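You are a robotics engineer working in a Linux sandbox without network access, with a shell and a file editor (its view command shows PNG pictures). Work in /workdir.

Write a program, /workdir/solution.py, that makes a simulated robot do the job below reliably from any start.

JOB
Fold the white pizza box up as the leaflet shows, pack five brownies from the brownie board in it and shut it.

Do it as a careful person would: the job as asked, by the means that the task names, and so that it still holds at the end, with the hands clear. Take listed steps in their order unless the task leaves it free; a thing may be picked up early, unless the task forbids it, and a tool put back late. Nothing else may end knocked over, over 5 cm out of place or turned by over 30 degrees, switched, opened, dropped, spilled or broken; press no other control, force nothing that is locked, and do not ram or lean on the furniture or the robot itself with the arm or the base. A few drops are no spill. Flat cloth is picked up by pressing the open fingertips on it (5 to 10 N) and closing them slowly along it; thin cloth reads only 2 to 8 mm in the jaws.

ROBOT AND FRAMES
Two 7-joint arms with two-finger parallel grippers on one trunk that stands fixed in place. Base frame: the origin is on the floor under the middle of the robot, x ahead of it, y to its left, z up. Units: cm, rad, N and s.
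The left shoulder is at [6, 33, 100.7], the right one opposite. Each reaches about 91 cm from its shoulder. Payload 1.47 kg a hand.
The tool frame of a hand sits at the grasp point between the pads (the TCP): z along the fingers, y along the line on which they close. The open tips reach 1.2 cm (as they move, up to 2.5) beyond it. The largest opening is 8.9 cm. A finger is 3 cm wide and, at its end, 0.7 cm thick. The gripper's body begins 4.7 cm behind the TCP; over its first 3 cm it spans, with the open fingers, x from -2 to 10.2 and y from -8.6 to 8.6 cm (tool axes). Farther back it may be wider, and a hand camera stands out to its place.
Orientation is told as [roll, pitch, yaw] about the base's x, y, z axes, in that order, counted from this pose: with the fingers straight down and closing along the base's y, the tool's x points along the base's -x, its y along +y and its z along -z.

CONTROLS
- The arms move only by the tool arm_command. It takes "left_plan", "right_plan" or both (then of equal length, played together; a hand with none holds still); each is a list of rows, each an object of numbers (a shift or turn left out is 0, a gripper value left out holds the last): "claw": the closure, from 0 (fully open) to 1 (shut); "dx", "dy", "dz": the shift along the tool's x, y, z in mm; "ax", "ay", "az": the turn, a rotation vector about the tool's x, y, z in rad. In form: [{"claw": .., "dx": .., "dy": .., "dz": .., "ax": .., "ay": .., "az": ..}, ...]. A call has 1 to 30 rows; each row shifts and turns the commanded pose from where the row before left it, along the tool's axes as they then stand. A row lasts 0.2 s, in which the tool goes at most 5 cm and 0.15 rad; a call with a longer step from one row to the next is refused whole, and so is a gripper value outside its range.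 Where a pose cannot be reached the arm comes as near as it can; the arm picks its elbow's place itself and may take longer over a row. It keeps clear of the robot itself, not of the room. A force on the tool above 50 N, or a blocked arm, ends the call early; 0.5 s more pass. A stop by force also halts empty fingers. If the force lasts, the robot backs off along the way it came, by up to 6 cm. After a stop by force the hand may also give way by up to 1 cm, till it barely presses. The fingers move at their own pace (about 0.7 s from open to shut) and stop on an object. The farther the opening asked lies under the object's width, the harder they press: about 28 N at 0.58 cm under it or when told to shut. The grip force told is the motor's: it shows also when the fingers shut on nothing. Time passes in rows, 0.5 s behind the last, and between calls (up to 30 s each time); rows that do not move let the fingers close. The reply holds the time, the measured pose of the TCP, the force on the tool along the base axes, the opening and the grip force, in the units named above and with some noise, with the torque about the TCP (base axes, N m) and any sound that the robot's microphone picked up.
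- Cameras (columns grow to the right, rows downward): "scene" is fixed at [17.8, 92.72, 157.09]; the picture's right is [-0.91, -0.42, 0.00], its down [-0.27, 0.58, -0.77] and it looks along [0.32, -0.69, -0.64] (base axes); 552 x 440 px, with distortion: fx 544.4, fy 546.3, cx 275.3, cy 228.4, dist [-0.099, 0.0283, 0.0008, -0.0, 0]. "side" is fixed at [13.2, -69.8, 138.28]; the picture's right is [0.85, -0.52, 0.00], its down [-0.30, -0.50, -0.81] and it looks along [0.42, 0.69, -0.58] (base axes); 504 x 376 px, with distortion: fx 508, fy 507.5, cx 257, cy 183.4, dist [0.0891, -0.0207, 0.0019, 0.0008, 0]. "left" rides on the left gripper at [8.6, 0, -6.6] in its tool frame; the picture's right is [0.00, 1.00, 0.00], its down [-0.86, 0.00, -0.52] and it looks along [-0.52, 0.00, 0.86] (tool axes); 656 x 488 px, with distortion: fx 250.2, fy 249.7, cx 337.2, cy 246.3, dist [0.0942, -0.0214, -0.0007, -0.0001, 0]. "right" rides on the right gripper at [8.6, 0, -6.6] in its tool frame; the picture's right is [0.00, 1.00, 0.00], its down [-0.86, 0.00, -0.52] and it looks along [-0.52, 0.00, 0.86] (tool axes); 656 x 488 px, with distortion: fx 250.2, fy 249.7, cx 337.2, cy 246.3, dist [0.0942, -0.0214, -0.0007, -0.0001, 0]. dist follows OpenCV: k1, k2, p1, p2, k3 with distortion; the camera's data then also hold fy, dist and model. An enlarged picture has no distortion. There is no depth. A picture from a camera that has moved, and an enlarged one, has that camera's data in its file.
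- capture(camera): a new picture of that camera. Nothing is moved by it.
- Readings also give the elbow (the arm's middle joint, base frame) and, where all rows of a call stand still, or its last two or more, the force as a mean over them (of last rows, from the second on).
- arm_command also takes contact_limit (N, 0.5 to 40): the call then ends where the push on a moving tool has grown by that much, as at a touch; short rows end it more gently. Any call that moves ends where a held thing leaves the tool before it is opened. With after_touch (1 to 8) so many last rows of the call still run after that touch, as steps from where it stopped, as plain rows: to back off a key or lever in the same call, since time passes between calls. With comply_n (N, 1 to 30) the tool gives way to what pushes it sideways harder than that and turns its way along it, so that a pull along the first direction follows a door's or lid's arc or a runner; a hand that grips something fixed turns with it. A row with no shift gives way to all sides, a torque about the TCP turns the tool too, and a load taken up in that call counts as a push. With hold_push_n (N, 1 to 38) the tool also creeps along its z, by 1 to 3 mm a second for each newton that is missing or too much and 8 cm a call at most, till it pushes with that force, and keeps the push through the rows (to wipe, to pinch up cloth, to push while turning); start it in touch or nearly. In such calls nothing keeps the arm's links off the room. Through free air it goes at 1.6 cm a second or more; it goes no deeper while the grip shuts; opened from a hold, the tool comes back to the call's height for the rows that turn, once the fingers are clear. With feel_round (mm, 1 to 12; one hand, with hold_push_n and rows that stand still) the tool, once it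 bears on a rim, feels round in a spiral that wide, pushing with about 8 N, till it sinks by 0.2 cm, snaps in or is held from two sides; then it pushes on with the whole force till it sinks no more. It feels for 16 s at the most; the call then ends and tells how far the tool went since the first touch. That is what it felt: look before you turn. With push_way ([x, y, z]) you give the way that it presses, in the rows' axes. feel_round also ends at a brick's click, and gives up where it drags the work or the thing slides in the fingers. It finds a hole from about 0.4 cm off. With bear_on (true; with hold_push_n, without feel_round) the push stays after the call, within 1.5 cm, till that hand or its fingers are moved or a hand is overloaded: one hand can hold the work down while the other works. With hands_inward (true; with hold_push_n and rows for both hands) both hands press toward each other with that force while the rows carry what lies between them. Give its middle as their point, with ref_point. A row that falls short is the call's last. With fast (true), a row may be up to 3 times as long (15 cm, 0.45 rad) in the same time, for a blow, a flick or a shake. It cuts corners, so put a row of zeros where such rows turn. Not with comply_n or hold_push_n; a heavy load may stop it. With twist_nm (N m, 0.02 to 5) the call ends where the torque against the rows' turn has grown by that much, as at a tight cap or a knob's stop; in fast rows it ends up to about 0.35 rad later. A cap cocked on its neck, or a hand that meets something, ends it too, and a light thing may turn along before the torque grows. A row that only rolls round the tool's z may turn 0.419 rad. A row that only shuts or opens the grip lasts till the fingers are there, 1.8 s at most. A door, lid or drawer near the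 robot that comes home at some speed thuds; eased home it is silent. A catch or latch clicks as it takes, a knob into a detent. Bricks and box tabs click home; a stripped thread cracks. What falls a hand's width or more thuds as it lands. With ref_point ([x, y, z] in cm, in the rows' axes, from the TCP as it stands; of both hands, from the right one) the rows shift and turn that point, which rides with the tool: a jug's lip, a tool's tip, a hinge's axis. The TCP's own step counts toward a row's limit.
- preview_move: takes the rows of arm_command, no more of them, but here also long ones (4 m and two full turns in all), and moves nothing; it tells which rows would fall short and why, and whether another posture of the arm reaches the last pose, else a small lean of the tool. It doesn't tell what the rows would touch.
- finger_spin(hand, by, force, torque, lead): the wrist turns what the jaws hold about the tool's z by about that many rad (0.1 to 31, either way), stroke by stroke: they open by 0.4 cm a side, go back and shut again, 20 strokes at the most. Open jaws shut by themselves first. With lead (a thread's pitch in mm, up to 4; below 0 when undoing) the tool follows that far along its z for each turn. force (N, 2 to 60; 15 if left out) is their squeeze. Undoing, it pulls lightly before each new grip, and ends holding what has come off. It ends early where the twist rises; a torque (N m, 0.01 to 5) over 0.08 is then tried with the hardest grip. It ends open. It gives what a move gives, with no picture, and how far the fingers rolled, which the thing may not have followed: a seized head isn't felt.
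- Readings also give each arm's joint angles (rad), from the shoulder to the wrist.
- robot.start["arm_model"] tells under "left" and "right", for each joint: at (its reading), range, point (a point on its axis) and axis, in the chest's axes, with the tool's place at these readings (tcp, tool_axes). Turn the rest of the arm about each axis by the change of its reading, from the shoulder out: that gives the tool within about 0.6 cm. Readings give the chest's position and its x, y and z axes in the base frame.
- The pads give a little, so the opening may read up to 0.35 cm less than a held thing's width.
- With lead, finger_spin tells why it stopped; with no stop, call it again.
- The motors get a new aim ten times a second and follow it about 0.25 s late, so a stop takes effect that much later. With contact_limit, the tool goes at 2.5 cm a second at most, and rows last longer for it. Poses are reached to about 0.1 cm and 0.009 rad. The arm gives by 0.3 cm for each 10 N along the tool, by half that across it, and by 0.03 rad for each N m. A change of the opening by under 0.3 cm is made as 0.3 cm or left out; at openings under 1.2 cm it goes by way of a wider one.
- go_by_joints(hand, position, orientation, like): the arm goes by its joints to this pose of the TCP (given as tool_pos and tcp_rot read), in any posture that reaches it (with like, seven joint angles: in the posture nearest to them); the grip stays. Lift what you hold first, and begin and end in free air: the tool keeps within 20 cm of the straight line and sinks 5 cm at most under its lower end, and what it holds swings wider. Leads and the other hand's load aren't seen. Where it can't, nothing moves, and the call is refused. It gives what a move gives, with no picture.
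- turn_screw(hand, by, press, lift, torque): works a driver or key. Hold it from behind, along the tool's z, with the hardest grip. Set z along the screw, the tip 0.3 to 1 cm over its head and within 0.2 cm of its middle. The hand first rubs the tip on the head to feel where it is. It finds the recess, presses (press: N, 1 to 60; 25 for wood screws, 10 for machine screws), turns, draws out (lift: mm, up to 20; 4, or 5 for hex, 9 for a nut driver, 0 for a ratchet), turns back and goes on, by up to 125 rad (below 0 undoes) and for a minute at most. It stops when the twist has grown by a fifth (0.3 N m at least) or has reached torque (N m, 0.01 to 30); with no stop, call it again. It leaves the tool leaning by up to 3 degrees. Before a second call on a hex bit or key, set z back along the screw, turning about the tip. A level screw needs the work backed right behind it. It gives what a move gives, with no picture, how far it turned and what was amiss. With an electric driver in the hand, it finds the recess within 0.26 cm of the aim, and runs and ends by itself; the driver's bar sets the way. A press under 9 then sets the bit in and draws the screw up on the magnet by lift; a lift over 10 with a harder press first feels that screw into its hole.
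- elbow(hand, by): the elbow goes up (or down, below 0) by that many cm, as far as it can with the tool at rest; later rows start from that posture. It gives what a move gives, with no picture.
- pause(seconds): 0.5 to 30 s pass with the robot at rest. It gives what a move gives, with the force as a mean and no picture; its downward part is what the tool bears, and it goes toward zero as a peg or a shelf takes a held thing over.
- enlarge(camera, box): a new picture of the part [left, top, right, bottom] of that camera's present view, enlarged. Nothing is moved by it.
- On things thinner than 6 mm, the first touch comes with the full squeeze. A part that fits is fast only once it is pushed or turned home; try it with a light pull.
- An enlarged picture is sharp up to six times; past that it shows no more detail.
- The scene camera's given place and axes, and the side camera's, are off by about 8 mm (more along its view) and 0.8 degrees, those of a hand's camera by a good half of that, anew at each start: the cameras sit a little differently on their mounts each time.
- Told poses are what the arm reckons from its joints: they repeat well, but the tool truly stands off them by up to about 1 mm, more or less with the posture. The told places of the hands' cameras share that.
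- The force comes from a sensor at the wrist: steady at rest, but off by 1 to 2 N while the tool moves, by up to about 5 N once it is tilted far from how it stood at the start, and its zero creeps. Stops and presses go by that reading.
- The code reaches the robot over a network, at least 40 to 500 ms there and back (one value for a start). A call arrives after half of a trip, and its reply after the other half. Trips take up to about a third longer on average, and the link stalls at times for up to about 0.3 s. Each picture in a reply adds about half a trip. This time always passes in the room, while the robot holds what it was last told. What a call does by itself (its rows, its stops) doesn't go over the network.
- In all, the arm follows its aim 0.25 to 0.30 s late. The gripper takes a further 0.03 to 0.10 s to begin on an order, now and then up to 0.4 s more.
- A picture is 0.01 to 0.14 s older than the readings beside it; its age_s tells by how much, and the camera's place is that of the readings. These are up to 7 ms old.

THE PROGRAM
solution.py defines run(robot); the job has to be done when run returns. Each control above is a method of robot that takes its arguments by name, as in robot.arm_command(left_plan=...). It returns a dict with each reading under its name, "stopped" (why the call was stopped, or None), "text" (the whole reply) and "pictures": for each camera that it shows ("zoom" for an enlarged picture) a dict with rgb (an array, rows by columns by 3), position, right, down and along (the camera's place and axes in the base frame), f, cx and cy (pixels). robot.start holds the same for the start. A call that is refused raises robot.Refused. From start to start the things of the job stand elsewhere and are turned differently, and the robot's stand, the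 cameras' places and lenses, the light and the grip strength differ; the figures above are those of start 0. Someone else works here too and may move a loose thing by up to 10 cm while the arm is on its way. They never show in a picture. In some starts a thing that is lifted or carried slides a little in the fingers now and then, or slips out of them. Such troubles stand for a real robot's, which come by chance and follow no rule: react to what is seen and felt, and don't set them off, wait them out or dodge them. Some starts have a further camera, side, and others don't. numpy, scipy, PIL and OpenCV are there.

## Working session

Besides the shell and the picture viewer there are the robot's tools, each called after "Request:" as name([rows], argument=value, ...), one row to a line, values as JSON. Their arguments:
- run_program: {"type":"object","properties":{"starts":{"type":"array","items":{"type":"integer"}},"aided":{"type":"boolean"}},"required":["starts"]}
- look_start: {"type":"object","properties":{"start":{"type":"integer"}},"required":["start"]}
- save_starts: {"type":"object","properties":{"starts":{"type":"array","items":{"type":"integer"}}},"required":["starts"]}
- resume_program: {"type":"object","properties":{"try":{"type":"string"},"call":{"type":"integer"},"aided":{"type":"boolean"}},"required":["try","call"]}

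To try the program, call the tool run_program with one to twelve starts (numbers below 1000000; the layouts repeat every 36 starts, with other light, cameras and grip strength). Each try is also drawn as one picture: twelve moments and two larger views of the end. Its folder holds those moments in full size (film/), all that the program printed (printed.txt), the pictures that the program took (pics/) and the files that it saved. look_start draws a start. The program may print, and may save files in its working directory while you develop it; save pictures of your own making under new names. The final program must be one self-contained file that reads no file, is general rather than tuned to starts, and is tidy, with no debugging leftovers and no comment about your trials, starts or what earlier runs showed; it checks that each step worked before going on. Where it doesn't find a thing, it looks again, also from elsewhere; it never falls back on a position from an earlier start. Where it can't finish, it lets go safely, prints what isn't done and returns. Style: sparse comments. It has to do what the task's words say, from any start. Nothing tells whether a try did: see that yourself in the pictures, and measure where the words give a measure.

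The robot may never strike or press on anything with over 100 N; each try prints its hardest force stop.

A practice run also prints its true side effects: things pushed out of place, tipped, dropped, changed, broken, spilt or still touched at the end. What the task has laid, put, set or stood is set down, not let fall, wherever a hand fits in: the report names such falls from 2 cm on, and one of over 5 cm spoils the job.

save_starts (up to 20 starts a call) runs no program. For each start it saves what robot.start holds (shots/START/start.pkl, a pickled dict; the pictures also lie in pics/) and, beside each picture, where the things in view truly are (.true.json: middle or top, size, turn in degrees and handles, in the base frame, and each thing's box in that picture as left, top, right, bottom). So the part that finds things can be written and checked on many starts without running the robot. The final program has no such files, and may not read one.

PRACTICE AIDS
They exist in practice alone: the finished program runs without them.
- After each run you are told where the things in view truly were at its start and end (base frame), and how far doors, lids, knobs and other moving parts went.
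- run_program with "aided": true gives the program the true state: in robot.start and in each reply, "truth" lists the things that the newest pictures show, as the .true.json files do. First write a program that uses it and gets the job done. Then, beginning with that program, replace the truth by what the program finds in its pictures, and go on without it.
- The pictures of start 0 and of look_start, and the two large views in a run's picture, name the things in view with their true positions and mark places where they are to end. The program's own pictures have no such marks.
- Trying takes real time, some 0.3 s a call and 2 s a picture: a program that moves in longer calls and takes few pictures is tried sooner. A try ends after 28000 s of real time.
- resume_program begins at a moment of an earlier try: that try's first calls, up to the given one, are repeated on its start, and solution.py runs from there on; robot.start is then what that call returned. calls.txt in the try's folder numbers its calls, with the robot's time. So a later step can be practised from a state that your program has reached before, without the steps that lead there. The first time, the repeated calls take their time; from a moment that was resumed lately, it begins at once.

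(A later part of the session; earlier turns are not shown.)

Request:
run_program(starts=[0,4,5,12,20,31,35,14], aided=true)

```text
start 0: the program ran to its end; ended at 626 s after 353 calls; force stops 1, the hardest at 50 N; side effects: none; picture: runs/070_start0/film.png
truly, at the start (base frame, cm): white pizza box middle [52.9, -4.7, 74.2], turned -4.0 degrees; brownie middle [63.2, -29.9, 76.1], turned 69.0 degrees; white pizza box inside top [53.0, -4.6, 74.3], turned -4.0 degrees; brownie middle [52.3, -32.7, 76.1], turned 60.0 degrees; brownie middle [46.3, -25.8, 76.2], turned 64.0 degrees; brownie middle [59.9, -36.5, 76.0], turned 62.0 degrees; brownie middle [55.5, -26.2, 76.2], turned 67.0 degrees; white pizza box back wall middle [53.8, 7.4, 74.1], turned to 0.0 degrees (shut 90.0, open 0.0); white pizza box left side middle [41.3, -3.9, 74.2], turned to -0.0 degrees (shut 90.0, open 0.0); white pizza box left back ear middle [42.2, 8.2, 74.1], turned to 0.0 degrees (shut 90.0, open 0.0); white pizza box right side middle [64.6, -5.6, 74.2], turned to 0.0 degrees (shut 90.0, open 0.0); white pizza box right back ear middle [65.5, 6.5, 74.1], turned to 0.0 degrees (shut 90.0, open 0.0); brownie board middle [53.9, -29.4, 74.7], turned 64.0 degrees; white pizza box front wall middle [52.0, -16.9, 74.2], turned to 0.0 degrees (shut 90.0, open 0.0); white pizza box lid middle [54.7, 19.1, 74.1], turned to 0.0 degrees (shut 90.0, open 0.0); white pizza box wall top middle [51.8, -19.8, 74.2], turned to -0.0 degrees (shut 90.0, open 0.0)
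truly, at the end (base frame, cm): white pizza box middle [44.6, 0.7, 74.1], turned -1.0 degrees; brownie middle [49.4, 4.5, 75.2], turned 89.0 degrees; white pizza box inside top [44.6, 0.9, 74.3], turned -1.0 degrees; brownie middle [47.3, -2.4, 75.2], turned 89.0 degrees; brownie middle [44.4, 4.5, 75.2], turned 89.0 degrees; brownie middle [41.3, -2.3, 75.2], turned 89.0 degrees; brownie middle [39.3, 4.6, 75.2], turned 89.0 degrees; white pizza box wall top middle [44.4, -8.6, 79.3], turned to 83.2 degrees (shut 90.0, open 0.0); white pizza box front wall middle [44.4, -9.0, 76.7], turned to 89.5 degrees (shut 90.0, open 0.0); white pizza box inner wall middle [44.4, -8.3, 76.8], turned to 96.0 degrees (shut 90.0, open 0.0); white pizza box right front ear middle [50.7, -8.7, 76.7], turned to 89.6 degrees (shut 90.0, open 0.0); white pizza box lid flap middle [44.4, -7.9, 76.5], turned to 88.0 degrees (shut 90.0, open 0.0); white pizza box back wall middle [44.8, 10.4, 76.7], turned to 90.0 degrees (shut 90.0, open 0.0); white pizza box right back ear middle [51.1, 9.9, 76.7], turned to 89.6 degrees (shut 90.0, open 0.0); white pizza box left front ear middle [38.2, -8.5, 76.7], turned to 89.6 degrees (shut 90.0, open 0.0); white pizza box left back ear middle [38.4, 10.2, 76.7], turned to 89.6 degrees (shut 90.0, open 0.0)
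truly, parts that move: white pizza box back wall turns from 90 (shut) to 0 (open) degrees: 0 at the start, -0.7 to 90.5 on the way, 90 at the end; white pizza box left side turns from 90 (shut) to 0 (open) degrees: -0 at the start, -0 to 140.4 on the way, 89.4 at the end; white pizza box left back ear turns from 90 (shut) to 0 (open) degrees: 0 at the start, -12 to 157 on the way, 89.6 at the end; white pizza box right side turns from 90 (shut) to 0 (open) degrees: 0 at the start, 0 to 139.1 on the way, 89.4 at the end; white pizza box right back ear turns from 90 (shut) to 0 (open) degrees: 0 at the start, -9.4 to 153.2 on the way, 89.6 at the end; white pizza box front wall turns from 90 (shut) to 0 (open) degrees: 0 at the start, 0 to 90.6 on the way, 89.5 at the end; white pizza box lid turns from 90 (shut) to 0 (open) degrees: 0 at the start, -1.3 to 92.1 on the way, 92.1 at the end; white pizza box wall top turns from 90 (shut) to 0 (open) degrees: -0 at the start, -0 to 96.3 on the way, 83.2 at the end
fold the far side up: stopped in row 2 (right hand): the force on the tool passed its limit at 50 N (the readings are from after the stop)
The box is folded, holds five brownies and is shut.

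start 4: the program ran to its end; ended at 560 s after 270 calls; force stops 0; side effects: none; picture: runs/070_start4/film.png
truly, at the start (base frame, cm): white pizza box middle [49.7, 8.9, 74.2], turned -5.0 degrees; brownie middle [58.6, -36.3, 75.9], turned 85.0 degrees; white pizza box inside top [49.7, 9.0, 74.3], turned -5.0 degrees; brownie middle [50.1, -35.8, 75.9], turned 83.0 degrees; brownie middle [59.0, -28.9, 75.9], turned 92.0 degrees; brownie middle [41.8, -31.6, 75.9], turned 87.0 degrees; brownie middle [50.5, -28.4, 75.9], turned 89.0 degrees; white pizza box front wall middle [48.5, -3.3, 74.2], turned to 0.0 degrees (shut 90.0, open 0.0); white pizza box wall top middle [48.3, -6.2, 74.2], turned to 0.0 degrees (shut 90.0, open 0.0); white pizza box left side middle [38.0, 9.9, 74.2], turned to -0.0 degrees (shut 90.0, open 0.0); white pizza box left front ear middle [36.9, -2.3, 74.2], turned to 0.0 degrees (shut 90.0, open 0.0); white pizza box inner wall middle [48.0, -9.0, 74.1], turned to 0.0 degrees (shut 90.0, open 0.0); white pizza box right side middle [61.3, 7.8, 74.2], turned to -0.0 degrees (shut 90.0, open 0.0); white pizza box right front ear middle [60.2, -4.4, 74.2], turned to 0.0 degrees (shut 90.0, open 0.0); white pizza box back wall middle [50.8, 21.0, 74.2], turned to -0.1 degrees (shut 90.0, open 0.0); white pizza box left back ear middle [39.1, 22.1, 74.2], turned to -0.0 degrees (shut 90.0, open 0.0)
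truly, at the end (base frame, cm): white pizza box middle [50.3, 0.8, 74.2], turned -2.0 degrees; brownie middle [58.6, -36.3, 75.9], turned 85.0 degrees; white pizza box inside top [50.4, 1.0, 74.3], turned -2.0 degrees; brownie middle [50.1, -35.8, 75.9], turned 83.0 degrees; brownie middle [59.0, -28.9, 75.9], turned 92.0 degrees; brownie middle [41.8, -31.6, 75.9], turned 87.0 degrees; brownie middle [50.5, -28.4, 75.9], turned 89.0 degrees; white pizza box wall top middle [50.0, -8.6, 79.3], turned to 81.7 degrees (shut 90.0, open 0.0); white pizza box front wall middle [49.9, -8.9, 76.7], turned to 89.5 degrees (shut 90.0, open 0.0); white pizza box right front ear middle [56.2, -8.8, 76.7], turned to 89.6 degrees (shut 90.0, open 0.0); white pizza box inner wall middle [50.0, -8.2, 76.8], turned to 97.4 degrees (shut 90.0, open 0.0); white pizza box left back ear middle [44.4, 10.3, 76.8], turned to 90.8 degrees (shut 90.0, open 0.0); white pizza box left front ear middle [43.7, -8.3, 76.8], turned to 89.6 degrees (shut 90.0, open 0.0); white pizza box back wall middle [50.9, 13.0, 74.2], turned to -0.0 degrees (shut 90.0, open 0.0); white pizza box right back ear middle [57.0, 9.9, 76.7], turned to 89.0 degrees (shut 90.0, open 0.0); white pizza box lid middle [51.3, 24.7, 74.1], turned to 0.0 degrees (shut 90.0, open 0.0)
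truly, parts that move: white pizza box front wall turns from 90 (shut) to 0 (open) degrees: 0 at the start, -0.1 to 90.6 on the way, 89.5 at the end; white pizza box wall top turns from 90 (shut) to 0 (open) degrees: 0 at the start, 0 to 96.5 on the way, 81.7 at the end; white pizza box left side turns from 90 (shut) to 0 (open) degrees: -0 at the start, -0 to 140.1 on the way, 88.8 at the end; white pizza box left front ear turns from 90 (shut) to 0 (open) degrees: 0 at the start, -11.4 to 148.6 on the way, 89.6 at the end; white pizza box inner wall turns from 90 (shut) to 0 (open) degrees: 0 at the start, -0.2 to 108.3 on the way, 97.4 at the end; white pizza box right side turns from 90 (shut) to 0 (open) degrees: -0 at the start, -0 to 135.8 on the way, 89.5 at the end; white pizza box right front ear turns from 90 (shut) to 0 (open) degrees: 0 at the start, -2.7 to 147.9 on the way, 89.6 at the end; white pizza box back wall turns from 90 (shut) to 0 (open) degrees: -0.1 at the start, -0.4 to 0.1 on the way, -0 at the end
fold the near side up: the near side slipped off the finger
fold the near side up: the near side slipped off the finger
fold the near side up: the near side slipped off the finger
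fold the near wing up: the near wing slipped off the finger
fold the near wing up: the near wing slipped off the finger
fold the near wing up: the near wing slipped off the finger
fold the near wing up: the near wing slipped off the finger
Stopped: could not fold the near wing up. Not done: near wing up, far wing up, back wall up, pack five brownies, shut the lid

start 5: the program ran to its end; ended at 625 s after 344 calls; force stops 1, the hardest at 50 N; side effects: none; picture: runs/070_start5/film.png
truly, at the start (base frame, cm): white pizza box middle [55.4, -5.9, 74.2], turned 33.0 degrees; brownie middle [72.6, -35.0, 76.1], turned -103.0 degrees; white pizza box inside top [55.3, -5.8, 74.3], turned 33.0 degrees; brownie middle [63.5, -36.8, 76.0], turned -100.0 degrees; brownie middle [56.8, -27.8, 76.2], turned -105.0 degrees; brownie middle [65.1, -29.6, 76.2], turned -106.0 degrees; brownie middle [55.2, -34.9, 76.0], turned -97.0 degrees; white pizza box back wall middle [48.7, 4.3, 74.2], turned to 0.0 degrees (shut 90.0, open 0.0); white pizza box lid middle [42.2, 14.0, 74.2], turned to -0.0 degrees (shut 90.0, open 0.0); white pizza box left back ear middle [38.9, -2.2, 74.2], turned to 0.0 degrees (shut 90.0, open 0.0); white pizza box left lid wing middle [33.1, 8.4, 74.1], turned to 0.0 degrees (shut 90.0, open 0.0); white pizza box right back ear middle [58.5, 10.7, 74.2], turned to 0.0 degrees (shut 90.0, open 0.0); white pizza box left front ear middle [52.4, -22.6, 74.2], turned to -0.1 degrees (shut 90.0, open 0.0); white pizza box right lid wing middle [51.0, 20.2, 74.2], turned to 0.0 degrees (shut 90.0, open 0.0); brownie board middle [64.3, -33.2, 74.7], turned -103.0 degrees; white pizza box left side middle [45.6, -12.4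, 74.2], turned to 0.1 degrees (shut 90.0, open 0.0)
truly, at the end (base frame, cm): white pizza box middle [50.2, 0.9, 74.1], turned 0.0 degrees; brownie middle [55.0, 4.9, 75.2], turned -90.0 degrees; white pizza box inside top [50.2, 1.1, 74.3], turned 0.0 degrees; brownie middle [53.0, -2.0, 75.2], turned -90.0 degrees; brownie middle [49.9, 4.8, 75.2], turned -90.0 degrees; brownie middle [46.9, -2.0, 75.2], turned -90.0 degrees; brownie middle [44.9, 4.8, 75.2], turned -90.0 degrees; white pizza box wall top middle [50.2, -8.4, 79.3], turned to 81.9 degrees (shut 90.0, open 0.0); white pizza box front wall middle [50.2, -8.8, 76.7], turned to 89.5 degrees (shut 90.0, open 0.0); white pizza box inner wall middle [50.2, -8.0, 76.8], turned to 97.2 degrees (shut 90.0, open 0.0); white pizza box right front ear middle [56.4, -8.4, 76.7], turned to 89.6 degrees (shut 90.0, open 0.0); white pizza box lid flap middle [50.2, -7.7, 76.5], turned to 87.6 degrees (shut 90.0, open 0.0); white pizza box back wall middle [50.1, 10.6, 76.7], turned to 89.5 degrees (shut 90.0, open 0.0); white pizza box right back ear middle [56.5, 10.3, 76.7], turned to 90.0 degrees (shut 90.0, open 0.0); white pizza box left front ear middle [43.9, -8.4, 76.7], turned to 89.6 degrees (shut 90.0, open 0.0); white pizza box left back ear middle [43.8, 10.3, 76.7], turned to 89.6 degrees (shut 90.0, open 0.0)
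truly, parts that move: white pizza box back wall turns from 90 (shut) to 0 (open) degrees: 0 at the start, -0.5 to 89.5 on the way, 89.5 at the end; white pizza box lid turns from 90 (shut) to 0 (open) degrees: -0 at the start, -1.2 to 92.5 on the way, 92.5 at the end; white pizza box left back ear turns from 90 (shut) to 0 (open) degrees: 0 at the start, -14.7 to 156.2 on the way, 89.6 at the end; white pizza box left lid wing turns from 90 (shut) to 0 (open) degrees: 0 at the start, 0 to 161.1 on the way, 93.6 at the end; white pizza box right back ear turns from 90 (shut) to 0 (open) degrees: 0 at the start, -4.3 to 154.5 on the way, 90 at the end; white pizza box left front ear turns from 90 (shut) to 0 (open) degrees: -0.1 at the start, -14.7 to 147.6 on the way, 89.6 at the end; white pizza box right lid wing turns from 90 (shut) to 0 (open) degrees: 0 at the start, 0 to 160.7 on the way, 93.3 at the end; white pizza box left side turns from 90 (shut) to 0 (open) degrees: 0.1 at the start, 0.1 to 141.7 on the way, 89.5 at the end
move the box to a free place: stopped in row 5 (left hand): the force on the tool passed its limit at 50 N (the readings are from after the stop)
The box is folded, holds five brownies and is shut.

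start 12: the program ran to its end; ended at 108 s after 65 calls; force stops 0; side effects: none; picture: runs/070_start12/film.png
truly, at the start (base frame, cm): white pizza box middle [54.1, -1.5, 74.2], turned 1.0 degrees; brownie middle [54.0, -29.5, 76.0], turned -101.0 degrees; white pizza box inside top [54.1, -1.3, 74.3], turned 1.0 degrees; brownie middle [55.8, -22.4, 76.2], turned -108.0 degrees; brownie middle [45.8, -27.5, 76.1], turned -99.0 degrees; brownie middle [47.6, -20.4, 76.2], turned -106.0 degrees; brownie middle [63.2, -28.0, 76.1], turned -104.0 degrees; brownie board middle [54.9, -25.9, 74.7], turned -104.0 degrees; white pizza box left back ear middle [42.1, 10.4, 74.1], turned to 0.0 degrees (shut 90.0, open 0.0); white pizza box back wall middle [53.8, 10.7, 74.2], turned to 0.0 degrees (shut 90.0, open 0.0); white pizza box left side middle [42.4, -1.8, 74.2], turned to 0.0 degrees (shut 90.0, open 0.0); white pizza box inner wall middle [54.6, -19.4, 74.2], turned to -0.0 degrees (shut 90.0, open 0.0); white pizza box left lid wing middle [42.8, 22.5, 74.1], turned to 0.0 degrees (shut 90.0, open 0.0); white pizza box lid middle [53.5, 22.4, 74.2], turned to 0.0 degrees (shut 90.0, open 0.0); white pizza box wall top middle [54.5, -16.6, 74.2], turned to -0.0 degrees (shut 90.0, open 0.0); white pizza box left front ear middle [42.7, -14.0, 74.2], turned to -0.0 degrees (shut 90.0, open 0.0)
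truly, at the end (base frame, cm): white pizza box middle [50.6, 9.9, 74.2], turned 9.0 degrees; brownie middle [52.8, -21.5, 76.0], turned -108.0 degrees; white pizza box inside top [50.6, 10.0, 74.3], turned 9.0 degrees; brownie middle [55.8, -14.8, 76.1], turned -120.0 degrees; brownie middle [45.0, -17.6, 76.1], turned -111.0 degrees; brownie middle [48.2, -11.1, 76.2], turned -119.0 degrees; brownie middle [62.1, -22.1, 76.0], turned -110.0 degrees; white pizza box wall top middle [52.9, -5.1, 74.2], turned to -0.0 degrees (shut 90.0, open 0.0); white pizza box front wall middle [52.5, -2.2, 74.2], turned to 0.0 degrees (shut 90.0, open 0.0); white pizza box inner wall middle [53.4, -7.9, 74.2], turned to -0.0 degrees (shut 90.0, open 0.0); white pizza box back wall middle [48.7, 22.0, 74.2], turned to 0.0 degrees (shut 90.0, open 0.0); white pizza box right back ear middle [60.3, 23.7, 74.2], turned to 0.1 degrees (shut 90.0, open 0.0); white pizza box lid middle [46.9, 33.5, 74.2], turned to -0.0 degrees (shut 90.0, open 0.0); white pizza box left front ear middle [40.9, -4.0, 74.2], turned to -0.0 degrees (shut 90.0, open 0.0); white pizza box right lid wing middle [57.4, 35.5, 74.2], turned to 0.1 degrees (shut 90.0, open 0.0); brownie board middle [54.2, -18.0, 74.7], turned -116.0 degrees
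truly, parts that move: white pizza box left back ear turns from 90 (shut) to 0 (open) degrees: 0 at the start, 0 to 0.1 on the way, 0.1 at the end; white pizza box back wall turns from 90 (shut) to 0 (open) degrees: 0 at the start, 0 to 0 on the way, 0 at the end; white pizza box left side turns from 90 (shut) to 0 (open) degrees: 0 at the start, 0 to 0.1 on the way, 0.1 at the end; white pizza box inner wall turns from 90 (shut) to 0 (open) degrees: -0 at the start, -0.1 to -0 on the way, -0 at the end; white pizza box left lid wing turns from 90 (shut) to 0 (open) degrees: 0 at the start, 0 to 0.1 on the way, 0 at the end; white pizza box lid turns from 90 (shut) to 0 (open) degrees: 0 at the start, 0 to 0 on the way, -0 at the end; white pizza box wall top turns from 90 (shut) to 0 (open) degrees: -0 at the start, -0.1 to -0 on the way, -0 at the end; white pizza box left front ear turns from 90 (shut) to 0 (open) degrees: -0 at the start, -0 to -0 on the way, -0 at the end
Stopped: could not move the box to a free place. Not done: lay it out, near side up, far side up, near front ear in, far front ear in, edge of the front up, front wall up and locked, make room for the lid, back ears in, flap up, near wing up, far wing up, back wall up, pack five brownies, shut the lid

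start 20: the program ran to its end; ended at 632 s after 338 calls; force stops 0; side effects: none; picture: runs/070_start20/film.png
truly, at the start (base frame, cm): white pizza box middle [61.0, -10.7, 74.2], turned 7.0 degrees; brownie middle [75.6, -36.5, 76.1], turned -93.0 degrees; white pizza box inside top [61.0, -10.5, 74.3], turned 7.0 degrees; brownie middle [67.8, -28.5, 76.2], turned -98.0 degrees; brownie middle [76.3, -29.2, 76.2], turned -99.0 degrees; brownie middle [84.4, -33.6, 76.0], turned -95.0 degrees; brownie middle [67.1, -35.7, 76.2], turned -90.0 degrees; white pizza box left lid wing middle [47.6, 12.2, 74.2], turned to -0.0 degrees (shut 90.0, open 0.0); white pizza box left back ear middle [48.0, 0.1, 74.2], turned to -0.0 degrees (shut 90.0, open 0.0); white pizza box lid middle [58.3, 13.1, 74.2], turned to 0.0 degrees (shut 90.0, open 0.0); white pizza box back wall middle [59.6, 1.5, 74.2], turned to 0.0 degrees (shut 90.0, open 0.0); white pizza box left side middle [49.3, -12.0, 74.2], turned to -0.0 degrees (shut 90.0, open 0.0); white pizza box lid flap middle [57.0, 24.3, 74.2], turned to -0.0 degrees (shut 90.0, open 0.0); white pizza box right lid wing middle [68.9, 14.7, 74.2], turned to 0.0 degrees (shut 90.0, open 0.0); white pizza box right back ear middle [71.2, 2.7, 74.2], turned to -0.0 degrees (shut 90.0, open 0.0); white pizza box left front ear middle [50.7, -24.2, 74.2], turned to -0.0 degrees (shut 90.0, open 0.0)
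truly, at the end (base frame, cm): white pizza box middle [53.2, 1.3, 74.1], turned -1.0 degrees; brownie middle [58.0, 5.4, 75.2], turned -90.0 degrees; white pizza box inside top [53.2, 1.5, 74.3], turned -1.0 degrees; brownie middle [56.1, -1.8, 75.2], turned -91.0 degrees; brownie middle [53.1, 5.3, 75.2], turned -90.0 degrees; brownie middle [49.9, -1.6, 75.2], turned -91.0 degrees; brownie middle [48.0, 5.2, 75.2], turned -90.0 degrees; white pizza box wall top middle [53.1, -8.1, 79.3], turned to 82.1 degrees (shut 90.0, open 0.0); white pizza box front wall middle [53.1, -8.4, 76.7], turned to 89.5 degrees (shut 90.0, open 0.0); white pizza box inner wall middle [53.1, -7.7, 76.8], turned to 97.0 degrees (shut 90.0, open 0.0); white pizza box right front ear middle [59.3, -8.1, 76.7], turned to 89.6 degrees (shut 90.0, open 0.0); white pizza box lid flap middle [53.1, -7.3, 76.5], turned to 87.4 degrees (shut 90.0, open 0.0); white pizza box back wall middle [53.3, 11.0, 76.7], turned to 89.4 degrees (shut 90.0, open 0.0); white pizza box right back ear middle [59.6, 10.6, 76.7], turned to 89.6 degrees (shut 90.0, open 0.0); white pizza box left front ear middle [46.9, -8.0, 76.7], turned to 89.6 degrees (shut 90.0, open 0.0); white pizza box left back ear middle [47.0, 10.7, 76.7], turned to 89.6 degrees (shut 90.0, open 0.0)
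truly, parts that move: white pizza box left lid wing turns from 90 (shut) to 0 (open) degrees: -0 at the start, -0 to 156.6 on the way, 91 at the end; white pizza box left back ear turns from 90 (shut) to 0 (open) degrees: -0 at the start, -12.6 to 156.5 on the way, 89.6 at the end; white pizza box lid turns from 90 (shut) to 0 (open) degrees: 0 at the start, -1.2 to 92.7 on the way, 92.7 at the end; white pizza box back wall turns from 90 (shut) to 0 (open) degrees: 0 at the start, -0.4 to 89.4 on the way, 89.4 at the end; white pizza box left side turns from 90 (shut) to 0 (open) degrees: -0 at the start, -0 to 140.7 on the way, 89.5 at the end; white pizza box lid flap turns from 90 (shut) to 0 (open) degrees: -0 at the start, -0 to 106.6 on the way, 87.4 at the end; white pizza box right lid wing turns from 90 (shut) to 0 (open) degrees: 0 at the start, 0 to 157.3 on the way, 91.5 at the end; white pizza box right back ear turns from 90 (shut) to 0 (open) degrees: -0 at the start, -3.6 to 155 on the way, 89.6 at the end
pack a brownie: a place could not be reached
The box is folded, holds five brownies and is shut.

start 31: the program ran to its end; ended at 704 s after 391 calls; force stops 0; side effects: none; picture: runs/070_start31/film.png
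truly, at the start (base frame, cm): white pizza box middle [46.2, 9.4, 74.1], turned -25.0 degrees; brownie middle [61.0, -28.1, 75.9], turned -98.0 degrees; white pizza box inside top [46.3, 9.5, 74.3], turned -25.0 degrees; brownie middle [44.7, -21.9, 75.9], turned -101.0 degrees; brownie middle [52.0, -30.5, 75.9], turned -96.0 degrees; brownie middle [43.6, -29.2, 75.9], turned -93.0 degrees; brownie middle [53.1, -23.2, 75.9], turned -102.0 degrees; brownie board middle [52.6, -26.8, 74.5], turned -98.0 degrees; white pizza box front wall middle [41.2, -1.8, 74.1], turned to -0.0 degrees (shut 90.0, open 0.0); white pizza box left front ear middle [30.5, 3.1, 74.1], turned to -0.0 degrees (shut 90.0, open 0.0); white pizza box left side middle [35.6, 14.2, 74.1], turned to 0.0 degrees (shut 90.0, open 0.0); white pizza box wall top middle [40.0, -4.4, 74.1], turned to -0.0 degrees (shut 90.0, open 0.0); white pizza box inner wall middle [38.8, -7.0, 74.1], turned to 0.0 degrees (shut 90.0, open 0.0); white pizza box right front ear middle [51.8, -6.6, 74.1], turned to -0.0 degrees (shut 90.0, open 0.0); white pizza box right side middle [56.9, 4.5, 74.1], turned to 0.0 degrees (shut 90.0, open 0.0); white pizza box back wall middle [51.3, 20.5, 74.1], turned to -0.0 degrees (shut 90.0, open 0.0)
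truly, at the end (base frame, cm): white pizza box middle [49.9, 10.4, 74.1], turned -4.0 degrees; brownie middle [55.1, 13.8, 75.2], turned -94.0 degrees; white pizza box inside top [49.9, 10.6, 74.3], turned -4.0 degrees; brownie middle [52.7, 7.3, 75.2], turned -95.0 degrees; brownie middle [50.2, 14.2, 75.2], turned -95.0 degrees; brownie middle [46.6, 7.6, 75.2], turned -94.0 degrees; brownie middle [45.2, 14.6, 75.2], turned -95.0 degrees; white pizza box wall top middle [49.2, 1.1, 79.3], turned to 81.7 degrees (shut 90.0, open 0.0); white pizza box front wall middle [49.2, 0.7, 76.7], turned to 89.5 degrees (shut 90.0, open 0.0); white pizza box right front ear middle [55.4, 0.6, 76.7], turned to 89.6 degrees (shut 90.0, open 0.0); white pizza box inner wall middle [49.2, 1.4, 76.8], turned to 97.4 degrees (shut 90.0, open 0.0); white pizza box lid flap middle [49.3, 1.9, 76.5], turned to 85.3 degrees (shut 90.0, open 0.0); white pizza box back wall middle [50.7, 20.1, 76.7], turned to 87.7 degrees (shut 90.0, open 0.0); white pizza box right back ear middle [56.9, 19.2, 76.7], turned to 89.4 degrees (shut 90.0, open 0.0); white pizza box left front ear middle [43.0, 1.5, 76.7], turned to 89.6 degrees (shut 90.0, open 0.0); white pizza box left back ear middle [44.3, 20.2, 76.7], turned to 89.7 degrees (shut 90.0, open 0.0)
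truly, parts that move: white pizza box front wall turns from 90 (shut) to 0 (open) degrees: -0 at the start, -0.1 to 90.6 on the way, 89.5 at the end; white pizza box left front ear turns from 90 (shut) to 0 (open) degrees: -0 at the start, -9.7 to 149.8 on the way, 89.6 at the end; white pizza box left side turns from 90 (shut) to 0 (open) degrees: 0 at the start, 0 to 139.3 on the way, 89.6 at the end; white pizza box wall top turns from 90 (shut) to 0 (open) degrees: -0 at the start, -0 to 96.9 on the way, 81.7 at the end; white pizza box inner wall turns from 90 (shut) to 0 (open) degrees: 0 at the start, -0.2 to 108.9 on the way, 97.4 at the end; white pizza box right front ear turns from 90 (shut) to 0 (open) degrees: -0 at the start, -3.3 to 149.1 on the way, 89.6 at the end; white pizza box right side turns from 90 (shut) to 0 (open) degrees: 0 at the start, 0 to 136.2 on the way, 89.6 at the end; white pizza box back wall turns from 90 (shut) to 0 (open) degrees: -0 at the start, -0.3 to 87.7 on the way, 87.7 at the end
fold the near side up: the near side slipped off the finger
fold the near wing up: the edge of the near wing was not felt
fold the near wing up: the near wing slipped off the finger
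fold the near wing up: the near wing slipped off the finger
pack a brownie: the brownie is not in the fingers
The box is folded, holds five brownies and is shut.

start 35: the program ran to its end; ended at 589 s after 316 calls; force stops 0; side effects: none; picture: runs/070_start35/film.png
truly, at the start (base frame, cm): white pizza box middle [56.2, 2.2, 74.2], turned 3.0 degrees; brownie middle [59.6, -35.6, 75.9], turned -72.0 degrees; white pizza box inside top [56.2, 2.4, 74.3], turned 3.0 degrees; brownie middle [50.3, -34.7, 75.9], turned -75.0 degrees; brownie middle [42.3, -37.4, 75.9], turned -74.0 degrees; brownie middle [52.7, -41.7, 75.9], turned -69.0 degrees; brownie middle [44.6, -44.4, 75.9], turned -66.0 degrees; brownie board middle [51.5, -38.2, 74.5], turned -72.0 degrees; white pizza box left side middle [44.5, 1.6, 74.2], turned to -0.0 degrees (shut 90.0, open 0.0); white pizza box left front ear middle [45.2, -10.7, 74.2], turned to 0.0 degrees (shut 90.0, open 0.0); white pizza box front wall middle [56.9, -10.0, 74.2], turned to 0.0 degrees (shut 90.0, open 0.0); white pizza box wall top middle [57.0, -12.9, 74.2], turned to 0.0 degrees (shut 90.0, open 0.0); white pizza box left back ear middle [43.8, 13.7, 74.2], turned to -0.0 degrees (shut 90.0, open 0.0); white pizza box inner wall middle [57.2, -15.7, 74.1], turned to 0.0 degrees (shut 90.0, open 0.0); white pizza box back wall middle [55.5, 14.4, 74.2], turned to -0.1 degrees (shut 90.0, open 0.0); white pizza box right side middle [67.9, 2.9, 74.2], turned to -0.0 degrees (shut 90.0, open 0.0)
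truly, at the end (base frame, cm): white pizza box middle [44.8, 0.8, 74.1], turned -1.0 degrees; brownie middle [49.6, 4.5, 75.2], turned -91.0 degrees; white pizza box inside top [44.8, 1.0, 74.3], turned -1.0 degrees; brownie middle [47.6, -2.3, 75.2], turned -91.0 degrees; brownie middle [41.6, -2.3, 75.2], turned -90.0 degrees; brownie middle [39.5, 4.5, 75.2], turned -90.0 degrees; white pizza box wall top middle [44.7, -8.5, 79.3], turned to 82.1 degrees (shut 90.0, open 0.0); white pizza box front wall middle [44.7, -8.8, 76.7], turned to 89.5 degrees (shut 90.0, open 0.0); white pizza box inner wall middle [44.7, -8.1, 76.8], turned to 97.3 degrees (shut 90.0, open 0.0); white pizza box right front ear middle [51.0, -8.6, 76.7], turned to 89.6 degrees (shut 90.0, open 0.0); white pizza box lid flap middle [44.7, -7.8, 76.5], turned to 87.8 degrees (shut 90.0, open 0.0); white pizza box back wall middle [44.9, 10.5, 76.7], turned to 90.0 degrees (shut 90.0, open 0.0); white pizza box right back ear middle [51.2, 10.1, 76.7], turned to 89.9 degrees (shut 90.0, open 0.0); white pizza box left back ear middle [38.6, 10.2, 76.7], turned to 89.6 degrees (shut 90.0, open 0.0); white pizza box lid middle [44.8, 1.3, 78.9], turned to 92.1 degrees (shut 90.0, open 0.0); white pizza box right lid wing middle [53.4, 1.0, 76.9], turned to 93.8 degrees (shut 90.0, open 0.0)
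truly, parts that move: white pizza box left side turns from 90 (shut) to 0 (open) degrees: -0 at the start, -0 to 141.8 on the way, 89.4 at the end; white pizza box left front ear turns from 90 (shut) to 0 (open) degrees: 0 at the start, -15.1 to 146.9 on the way, 89.6 at the end; white pizza box front wall turns from 90 (shut) to 0 (open) degrees: 0 at the start, -0.1 to 90.7 on the way, 89.5 at the end; white pizza box wall top turns from 90 (shut) to 0 (open) degrees: 0 at the start, 0 to 96.7 on the way, 82.1 at the end; white pizza box left back ear turns from 90 (shut) to 0 (open) degrees: -0 at the start, -15 to 155.9 on the way, 89.6 at the end; white pizza box inner wall turns from 90 (shut) to 0 (open) degrees: 0 at the start, -0.3 to 108.5 on the way, 97.3 at the end; white pizza box back wall turns from 90 (shut) to 0 (open) degrees: -0.1 at the start, -0.4 to 90.5 on the way, 90 at the end; white pizza box right side turns from 90 (shut) to 0 (open) degrees: -0 at the start, -0 to 138.3 on the way, 89.5 at the end
The box is folded, holds five brownies and is shut.

start 14: the program ran to its end; ended at 682 s after 357 calls; force stops 0; side effects: none; picture: runs/070_start14/film.png
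truly, at the start (base frame, cm): white pizza box middle [55.3, -6.8, 74.2], turned -1.0 degrees; brownie middle [71.7, -37.5, 76.0], turned -113.0 degrees; white pizza box inside top [55.3, -6.6, 74.3], turned -1.0 degrees; brownie middle [65.2, -30.8, 76.1], turned -116.0 degrees; brownie middle [57.4, -27.6, 76.2], turned -115.0 degrees; brownie middle [54.5, -34.3, 76.1], turned -107.0 degrees; brownie middle [62.4, -37.6, 76.0], turned -110.0 degrees; white pizza box left side middle [43.5, -6.6, 74.2], turned to -0.0 degrees (shut 90.0, open 0.0); white pizza box left back ear middle [43.8, 5.6, 74.2], turned to 0.0 degrees (shut 90.0, open 0.0); white pizza box back wall middle [55.5, 5.5, 74.2], turned to 0.0 degrees (shut 90.0, open 0.0); white pizza box left front ear middle [43.4, -18.8, 74.2], turned to -0.0 degrees (shut 90.0, open 0.0); white pizza box front wall middle [55.1, -19.0, 74.2], turned to 0.0 degrees (shut 90.0, open 0.0); white pizza box left lid wing middle [44.9, 17.7, 74.2], turned to 0.0 degrees (shut 90.0, open 0.0); white pizza box wall top middle [55.0, -21.9, 74.2], turned to -0.0 degrees (shut 90.0, open 0.0); white pizza box right side middle [67.0, -6.9, 74.1], turned to 0.0 degrees (shut 90.0, open 0.0); white pizza box lid middle [55.6, 17.2, 74.2], turned to 0.0 degrees (shut 90.0, open 0.0)
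truly, at the end (base frame, cm): white pizza box middle [50.6, 9.6, 74.1], turned -1.0 degrees; brownie middle [55.5, 13.4, 75.2], turned -92.0 degrees; white pizza box inside top [50.6, 9.8, 74.3], turned -1.0 degrees; brownie middle [53.4, 6.6, 75.2], turned -91.0 degrees; brownie middle [50.6, 13.5, 75.2], turned -92.0 degrees; brownie middle [47.4, 6.8, 75.2], turned -91.0 degrees; brownie middle [45.8, 13.7, 75.2], turned -91.0 degrees; white pizza box wall top middle [50.4, 0.3, 79.3], turned to 81.5 degrees (shut 90.0, open 0.0); white pizza box front wall middle [50.4, -0.1, 76.7], turned to 89.5 degrees (shut 90.0, open 0.0); white pizza box inner wall middle [50.4, 0.6, 76.8], turned to 97.7 degrees (shut 90.0, open 0.0); white pizza box right front ear middle [56.6, 0.1, 76.7], turned to 89.6 degrees (shut 90.0, open 0.0); white pizza box lid flap middle [50.4, 1.1, 76.5], turned to 86.2 degrees (shut 90.0, open 0.0); white pizza box back wall middle [50.8, 19.3, 76.7], turned to 88.3 degrees (shut 90.0, open 0.0); white pizza box right back ear middle [57.1, 18.8, 76.7], turned to 89.5 degrees (shut 90.0, open 0.0); white pizza box left front ear middle [44.1, 0.4, 76.7], turned to 89.6 degrees (shut 90.0, open 0.0); white pizza box left back ear middle [44.5, 19.1, 76.7], turned to 89.9 degrees (shut 90.0, open 0.0)
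truly, parts that move: white pizza box left side turns from 90 (shut) to 0 (open) degrees: -0 at the start, -0 to 141.3 on the way, 89.5 at the end; white pizza box left back ear turns from 90 (shut) to 0 (open) degrees: 0 at the start, -13.9 to 163.3 on the way, 89.9 at the end; white pizza box back wall turns from 90 (shut) to 0 (open) degrees: 0 at the start, -0.7 to 88.3 on the way, 88.3 at the end; white pizza box left front ear turns from 90 (shut) to 0 (open) degrees: -0 at the start, -13.9 to 148.8 on the way, 89.6 at the end; white pizza box front wall turns from 90 (shut) to 0 (open) degrees: 0 at the start, 0 to 90.6 on the way, 89.5 at the end; white pizza box left lid wing turns from 90 (shut) to 0 (open) degrees: 0 at the start, 0 to 158.7 on the way, 92.3 at the end; white pizza box wall top turns from 90 (shut) to 0 (open) degrees: -0 at the start, -0 to 97.2 on the way, 81.5 at the end; white pizza box right side turns from 90 (shut) to 0 (open) degrees: 0 at the start, 0 to 138.7 on the way, 89.6 at the end
fold the far side up: the far side slipped off the finger
pack a brownie: something is in the way of the fingers
The box is folded, holds five brownies and is shut.
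```

```bash
cd /workdir; ./T 070 4 2 220; ./T 070 4 3 220
```

```text
== 2 near side up call 21 robot 39s real 54s
[22] 47 l(-13.02 7.94 12.98) F(0 -0 -0) w0.00 r(5.02 -6.94 11.07) F(0 -0 -0) w0.00   El[2,34,130,0.4,-0.3,0.1] Er[22,-28,125,0.3,0.4,0.2]
[23] 49 r(4.93 -0.89 1.51) F(0 0 -0) w0.00   Er[27,-24,120,0.4,0.7,0.3]
[24] 50 r(4.98 -1.04 0.36) F(5 0 17) w0.00  
[25] 53 bear_on give 3.18 l(-13.03 7.93 13.00) F(0 -0 -0) w0.00 r(4.97 -1.05 0.35) F(8 -1 30) w0.00
[26] 56 l(-16.62 -0.05 0.66) F(-0 -0 0) w0.00 |r F(8 -1 30)   El[12,29,130,0.5,0.1,0.2]
[27] 58 l(-16.58 -0.02 -0.10) F(-2 1 6) w0.00 |r F(8 -1 30)  
[28] 59 l(-15.72 -0.03 -0.10) F(-20 2 4) w0.00 |r F(8 -1 30)  
[29] 60 l(-13.56 -0.01 2.66) F(-0 -0 -0) w0.00 |r F(9 -2 30)  
PRINT fold the near side up: the near side slipped off the finger
[30] 62 ease_off l(-13.57 -0.01 2.63) F(-0 -0 -0) w0.00 r(6.13 -0.93 2.34) F(-0 -0 -0) w0.00
[31] 65 l(-13.58 -0.01 2.62) F(-0 -0 -0) w0.00 r(6.13 -0.92 2.36) F(-0 -0 0) w0.00  
[32] 67 l(-13.55 -0.04 14.03) F(0 -0 -0) w0.00 r(6.16 -0.93 13.99) F(-0 -0 -0) w0.00   El[5,32,130,0.4,-0.2,0.2]
[33] 70 l(-2.79 15.87 16.96) F(-0 -0 0) w0.00 r(3.02 -15.00 16.94) F(-0 -0 0) w0.00   Er[17,-26,127,0.6,0.3,-0.0]
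  LOOK True 226/239 0.9s at [50.95  9.84 74.01] -1.4 true ([51.0, 9.9, 74.2], -1.0) 
[36] 75 l(-12.96 7.96 12.95) F(-0 -0 -0) w0.00 r(5.01 -7.01 11.04) F(-0 -0 -0) w0.00  
[37] 77 r(4.93 -0.99 1.48) F(-0 -0 -0) w0.00   Er[26,-23,120,0.4,0.7,0.2]
[38] 79 r(5.01 -0.99 0.37) F(5 -0 17) w0.00  
[39] 81 bear_on give 3.20 l(-12.95 8.01 13.01) F(0 -0 -0) w0.00 r(5.00 -0.98 0.38) F(8 -2 30) w0.00
[40] 84 l(-16.66 0.03 0.72) F(0 -0 -0) w0.00 |r F(8 -2 30)   El[12,29,130,0.5,0.1,0.2]
[41] 85 l(-16.66 0.01 -0.09) F(-3 2 7) w0.00 |r F(8 -2 30)  
[42] 87 l(-15.73 -0.06 -0.07) F(-19 -1 2) w0.00 |r F(8 -2 30)  
[43] 88 l(-13.58 -0.07 2.72) F(-0 -0 0) w0.00 |r F(7 -2 30)  
PRINT fold the near side up: the near side slipped off the finger
[44] 90 ease_off l(-13.62 -0.03 2.68) F(0 -0 0) w0.00 r(6.10 -0.88 2.35) F(-0 -0 0) w0.00
[45] 92 l(-13.52 -0.04 2.68) F(-0 0 0) w0.00 r(6.11 -0.89 2.36) F(-0 -0 0) w0.00  
[46] 94 l(-13.47 -0.09 14.01) F(0 0 0) w0.00 r(6.14 -0.92 14.12) F(-0 0 0) w0.00   El[5,33,130,0.4,-0.2,0.2]
[47] 96 l(-2.78 15.86 17.01) F(-0 -0 -0) w0.00 r(3.07 -14.96 17.10) F(0 0 0) w0.00   Er[17,-26,127,0.6,0.3,-0.1]
  LOOK True 227/238 0.9s at [51.21  9.85 74.01] -1.8 true ([51.3, 9.9, 74.2], -2.0) 
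[50] 101 l(-12.99 7.98 12.96) F(-0 -0 0) w0.00 r(4.99 -7.02 11.04) F(-0 0 0) w0.00  
[51] 103 r(5.08 -0.95 1.47) F(-0 0 -0) w0.00   Er[26,-23,120,0.4,0.7,0.2]
[52] 105 r(4.98 -1.11 0.36) F(6 -0 17) w0.00  
[53] 108 bear_on give 3.21 l(-12.96 7.99 13.08) F(-0 0 0) w0.00 r(4.97 -1.11 0.37) F(8 -2 31) w0.00
[54] 110 l(-16.69 -0.04 0.73) F(-0 0 0) w0.00 |r F(8 -2 31)   El[12,29,130,0.4,0.1,0.2]
[55] 112 l(-16.66 0.10 -0.09) F(-3 1 7) w0.00 |r F(8 -1 30)  
[56] 113 l(-15.75 0.02 -0.09) F(-20 0 4) w0.00 |r F(9 -1 30)  
[57] 115 l(-13.56 0.06 2.68) F(0 0 -0) w0.00 |r F(10 -2 29)  
PRINT fold the near side up: the near side slipped off the finger
[58] 116 ease_off l(-13.57 0.06 2.65) F(-0 0 -0) w0.00 r(6.07 -0.96 2.45) F(0 0 0) w0.00
[59] 118 l(-13.49 0.10 2.65) F(-0 -0 -0) w0.00 r(6.08 -0.97 2.44) F(-0 -0 0) w0.00  
[60] 120 l(-13.42 0.17 13.97) F(0 -0 -0) w0.00 r(6.03 -1.02 14.05) F(-0 -0 0) w0.00   El[5,32,130,0.4,-0.2,0.2]
[61] 123 l(-2.74 15.94 17.03) F(-0 -0 0) w0.00 r(2.84 -14.94 16.86) F(0 0 0) w0.00   Er[17,-25,127,0.6,0.3,-0.1]
  LOOK True 226/237 0.8s at [51.37  9.85 74.01] -2.0 true ([51.4, 9.9, 74.2], -2.0) 
[64] 127 l(-13.01 8.01 12.98) F(-0 0 0) w0.00 r(4.98 -7.04 10.98) F(-1 0 0) w0.00  
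[65] 129 r(4.95 -0.95 1.50) F(-0 -0 0) w0.00   Er[26,-22,120,0.5,0.7,0.2]
[66] 131 r(5.06 -1.08 0.37) F(5 -1 18) w0.00  
[67] 134 bear_on give 3.22 l(-13.04 7.97 13.00) F(0 0 -0) w0.00 r(5.05 -1.07 0.38) F(8 -2 30) w0.00
[68] 137 l(-16.63 0.06 0.70) F(-0 -0 -0) w0.00 |r F(8 -3 30)   El[12,29,130,0.4,0.1,0.2]
[69] 139 l(-16.56 0.02 -0.12) F(-1 2 5) w0.00 |r F(8 -3 30)  
[70] 140 l(-15.74 -0.12 -0.06) F(-21 -1 4) w0.00 |r F(8 -1 29)  
[71] 142 l(-14.94 0.10 2.29) F(-21 1 4) w0.00 |r F(11 -0 28) ns=27 
[72] 143 l(-16.70 -0.06 0.21) F(0 -0 0) w0.00 |r F(9 -1 29) ns=8 
[73] 146 l(-7.38 -0.07 2.78) F(-6 0 8) w0.00 |r F(10 -0 29) nbe=-8 nfe=-8 ns=139 
[75] 153 l(-16.57 0.03 8.01) F(0 -1 1) w0.00 |r F(9 -1 29) nbe=-0 nfe=-0 ns=81  El[6,31,130,0.4,-0.1,0.3]
[76] 155 ease_off l(-16.47 0.03 8.01) F(-0 0 1) w0.00 r(6.13 -0.95 2.37) F(0 0 0) w0.00
[77] 157 r(6.17 -0.96 10.13) F(0 0 1) w0.00  
[78] 160 l(-2.81 15.84 16.95) F(-0 -0 0) w0.00 r(2.99 -15.01 17.02) F(0 -0 0) w0.00   Er[17,-25,127,0.7,0.3,-0.2]
  LOOK True 218/227 0.9s at [51.43  9.88 74.01] -2.6 true ([51.5, 9.9, 74.2], -3.0) ns=81
== 3 far side up call 80 robot 160s real 194s
[81] 165 l(13.11 8.02 13.02) F(-0 -0 0) w0.00 r(-5.02 -6.88 10.99) F(0 0 -0) w0.00   El[25,29,123,0.2,0.5,0.1]
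[82] 167 r(-5.02 -0.93 1.51) F(0 -0 0) w0.00  
[83] 169 r(-4.97 -1.05 0.37) F(-4 1 16) w0.00   Er[22,-21,123,0.6,0.5,0.1]
[84] 171 bear_on give 2.17 l(13.01 7.98 13.03) F(-0 -0 0) w0.00 r(-4.97 -1.05 0.38) F(-10 -1 32) w0.00
[85] 174 l(16.64 1.44 0.64) F(-0 -0 0) w0.00 |r F(-9 -1 32)   El[31,25,115,0.3,0.9,0.1]
[86] 176 l(16.71 1.45 -0.15) F(-1 -0 4) w0.00 |r F(-9 -1 32)  
[87] 178 l(15.79 1.41 -0.13) F(18 0 2) w0.00 |r F(-9 -1 32)  
[88] 179 l(15.78 1.42 -0.13) F(16 1 4) w0.00 |r F(-10 -2 33)  
[89] 180 l(15.77 1.43 -0.13) F(20 1 2) w0.00 |r F(-10 -1 33)  
[90] 181 l(14.69 1.87 2.39) F(24 3 7) w0.00 |r F(-12 -2 34) fs=30 
[91] 183 l(16.77 1.53 0.31) F(0 1 0) w0.00 |r F(-12 -2 34) fs=10 
[92] 186 l(7.60 1.46 2.89) F(4 -1 4) w0.00 |r F(-11 -1 34) fs=135  El[25,27,123,0.3,0.6,0.1]
[94] 193 l(16.59 1.53 7.89) F(0 0 -1) w0.00 |r F(-11 -1 33) fs=78  El[29,26,118,0.3,0.8,0.1]
[95] 195 ease_off l(16.70 1.50 8.07) F(0 0 -0) w0.00 r(-5.12 0.04 3.29) F(-0 0 0) w0.00
[96] 197 r(-5.07 -0.01 9.97) F(0 0 -0) w0.00   Er[17,-24,127,0.7,0.3,0.0]
[97] 200 l(-2.79 15.91 17.02) F(0 0 0) w0.00 r(3.04 -14.96 17.03) F(-0 0 0) w0.00   El[9,32,130,0.1,-0.1,0.0]
  LOOK True 187/198 1.0s at [51.16 10.02 74.01] -1.3 true ([51.2, 10.0, 74.2], -1.0) fs=79 ns=81
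```

```bash
cd /workdir && ./T 070 12 1 220
```

```text
== 1 lay it out call 15 robot 26s real 40s
  COVERED 0.729
[16] 30 r(7.48 -26.55 19.97) F(-0 -0 1) w0.00   Er[15,-32,129,0.3,0.1,-0.2]
  BROWNIES 2 of 5 0.1s -0.1 0.1 -0.1 0.4 | -0.1 0.1 -0.2 1.9
[18] 32 r(-3.73 -26.32 20.01) F(0 0 -1) w0.00  
  BROWNIES 5 of 5 0.7s 0.0 0.0 -0.0 0.6 | -0.2 0.0 -0.2 -0.9 | -0.1 0.1 -0.1 0.4 | -0.1 0.1 -0.1 0.5 | -0.0 0.0 -0.2 -0.8
[20] 37 r(0.06 -24.51 1.16) F(-0 0 0) w8.88   Er[21,-31,126,0.2,0.4,-0.0]
[21] 39 r(0.06 -24.50 -0.03) F(-0 -1 0) w8.88  stopped in row 7 (right hand): the force on the tool changed by as much as was asked; the 
[22] 42 l(-0.07 7.97 1.13) F(-0 0 -0) w0.00   El[24,25,123,0.4,0.5,0.1]
   BOX MOVED [54.1, -1.5, 74.2] 1.0 -> [51.2, 9.3, 74.2] 8.0
[23] 44 l(-4.97 21.17 0.11) F(3 -10 23) w0.00   El[19,30,127,0.2,0.3,0.1]
[24] 46 l(-0.43 9.54 9.92) F(-0 0 0) w0.00 r(5.69 -35.98 10.02) F(0 -0 -0) w8.88   El[13,31,130,0.2,0.1,0.1]
[25] 48 l(3.15 17.00 17.07) F(-0 0 -0) w0.00 r(3.06 -14.96 16.97) F(0 -0 -0) w0.00   Er[17,-27,128,0.5,0.3,0.0]
  LOOK True 216/252 0.9s at [50.97  9.43 74.07] 8.2 true ([51.1, 9.4, 74.2], 8.0) 
  COVERED 0.521
[28] 52 r(5.79 -38.53 19.98) F(-0 -1 1) w0.00  
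  BROWNIES 3 of 5 0.2s -0.1 0.1 -0.1 -1.7 | -0.2 0.1 -0.2 -0.9 | 0.0 0.0 -0.0 -0.3
[30] 54 r(-5.36 -36.97 20.02) F(0 -1 -1) w0.00  
  BROWNIES 5 of 5 0.8s -0.1 0.1 -0.1 -1.7 | -0.1 0.1 -0.1 -0.0 | -0.2 0.1 -0.2 -0.9 | 0.0 0.0 -0.0 -0.3 | 0.0 -0.0 -0.0 -0.6
[32] 58 r(-0.67 -28.29 1.18) F(0 -0 0) w8.88  
[33] 60 r(-0.68 -28.38 -0.09) F(0 -0 0) w8.88  stopped in row 7 (right hand): the force on the tool changed by as much as was asked; the  Er[22,-28,125,0.3,0.4,-0.0]
[34] 62 l(0.14 7.99 1.06) F(-0 -0 0) w0.00   El[20,30,127,0.2,0.3,0.1]
[35] 63 l(-0.65 8.41 0.13) F(5 -8 18) w0.00  
[36] 65 l(0.05 7.62 10.04) F(0 0 -0) w0.00 r(5.29 -28.80 10.03) F(-0 -1 -1) w8.88   El[14,31,129,0.2,0.1,0.2]
[37] 67 l(2.93 16.96 17.08) F(0 -0 -0) w0.00 r(2.98 -15.07 16.97) F(0 0 -0) w0.00   Er[17,-26,128,0.6,0.3,-0.0]
  LOOK True 215/257 0.9s at [50.54  9.89 74.07] 8.9 true ([50.7, 9.8, 74.2], 9.0) 
  COVERED 0.5
[40] 70 r(5.57 -39.16 20.00) F(-1 0 1) w0.00  
  BROWNIES 3 of 5 0.2s -0.2 0.1 -0.1 -1.2 | -0.0 -0.0 -0.0 -0.6 | -0.2 0.1 -0.2 1.5
[42] 72 r(-5.53 -37.43 20.03) F(0 -0 -1) w0.00  
  BROWNIES 5 of 5 0.8s -0.2 0.1 -0.1 -1.2 | -0.1 0.1 -0.1 -0.5 | -0.0 -0.0 -0.0 -0.6 | -0.2 0.1 -0.2 1.5 | -0.0 0.1 -0.0 -0.8
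[44] 76 r(-0.75 -28.50 1.14) F(-0 0 0) w8.88  
[45] 78 r(-0.81 -28.50 -0.07) F(-0 -0 0) w8.88  stopped in row 7 (right hand): the force on the tool changed by as much as was asked; the  Er[22,-28,125,0.3,0.4,-0.0]
[46] 80 l(-0.06 8.03 1.11) F(0 0 -0) w0.00   El[19,30,127,0.2,0.3,0.2]
[47] 82 l(-0.15 8.00 0.13) F(4 -5 20) w0.00  
[48] 83 l(0.10 7.73 10.02) F(-0 0 0) w0.00 r(5.10 -28.42 10.08) F(0 -0 -1) w8.88   El[14,31,129,0.1,0.1,0.2]
[49] 86 l(2.98 17.02 17.08) F(-0 0 0) w0.00 r(2.96 -15.00 16.92) F(0 -0 -0) w0.00   Er[16,-26,128,0.6,0.3,-0.0]
  LOOK True 218/257 0.9s at [50.52  9.91 74.07] 9.0 true ([50.6, 9.9, 74.2], 9.0) 
  COVERED 0.51
[52] 89 r(5.55 -39.24 20.06) F(0 -0 0) w0.00  
  BROWNIES 3 of 5 0.2s -0.2 0.0 -0.1 -1.2 | -0.1 0.0 -0.0 -1.2 | -0.2 0.1 -0.2 0.4
[54] 91 r(-5.52 -37.40 19.98) F(0 0 -2) w0.00   Er[14,-32,129,0.3,0.1,-0.2]
  BROWNIES 5 of 5 0.8s -0.2 0.0 -0.1 -1.2 | -0.1 0.1 -0.0 -0.0 | -0.1 0.0 -0.0 -1.2 | -0.2 0.1 -0.1 -0.1 | -0.2 0.1 -0.2 0.4
[56] 95 r(-0.82 -28.55 1.24) F(1 -0 -0) w8.88   Er[21,-28,126,0.4,0.4,-0.1]
[57] 97 r(-0.88 -28.49 -0.09) F(-0 -0 0) w8.88  stopped in row 7 (right hand): the force on the tool changed by as much as was asked; the 
[58] 99 l(-0.09 8.09 1.10) F(-0 -0 0) w0.00  
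[59] 100 l(-0.08 8.04 0.10) F(3 -5 20) w0.00   El[20,30,127,0.1,0.3,0.2]
[60] 102 l(0.21 7.84 10.07) F(0 0 -0) w0.00 r(4.99 -28.37 9.98) F(-0 -0 -0) w8.88   El[14,31,129,0.1,0.1,0.3]
[61] 104 l(3.16 16.92 17.13) F(-0 0 -0) w0.00 r(2.97 -14.91 16.93) F(-0 -0 0) w0.00  
  LOOK True 216/258 0.7s at [50.5   9.93 74.07] 9.0 true ([50.6, 9.9, 74.2], 9.0) 
PRINT Stopped: could not move the box to a free place. Not done: lay it out, near side up, far side up, near front ear in, far front ear in, edge of the front up, front wall up and locked, make room for the lid, back ear
[64] 107 l(4.38 16.45 17.25) F(-0 0 -0) w0.00 r(-0.90 -14.81 16.93) F(-0 0 -0) w0.00  
[65] 108 l(4.47 16.35 17.87) F(0 0 -0) w0.00 r(-0.88 -14.68 17.41) F(0 -0 -0) w0.00  
```

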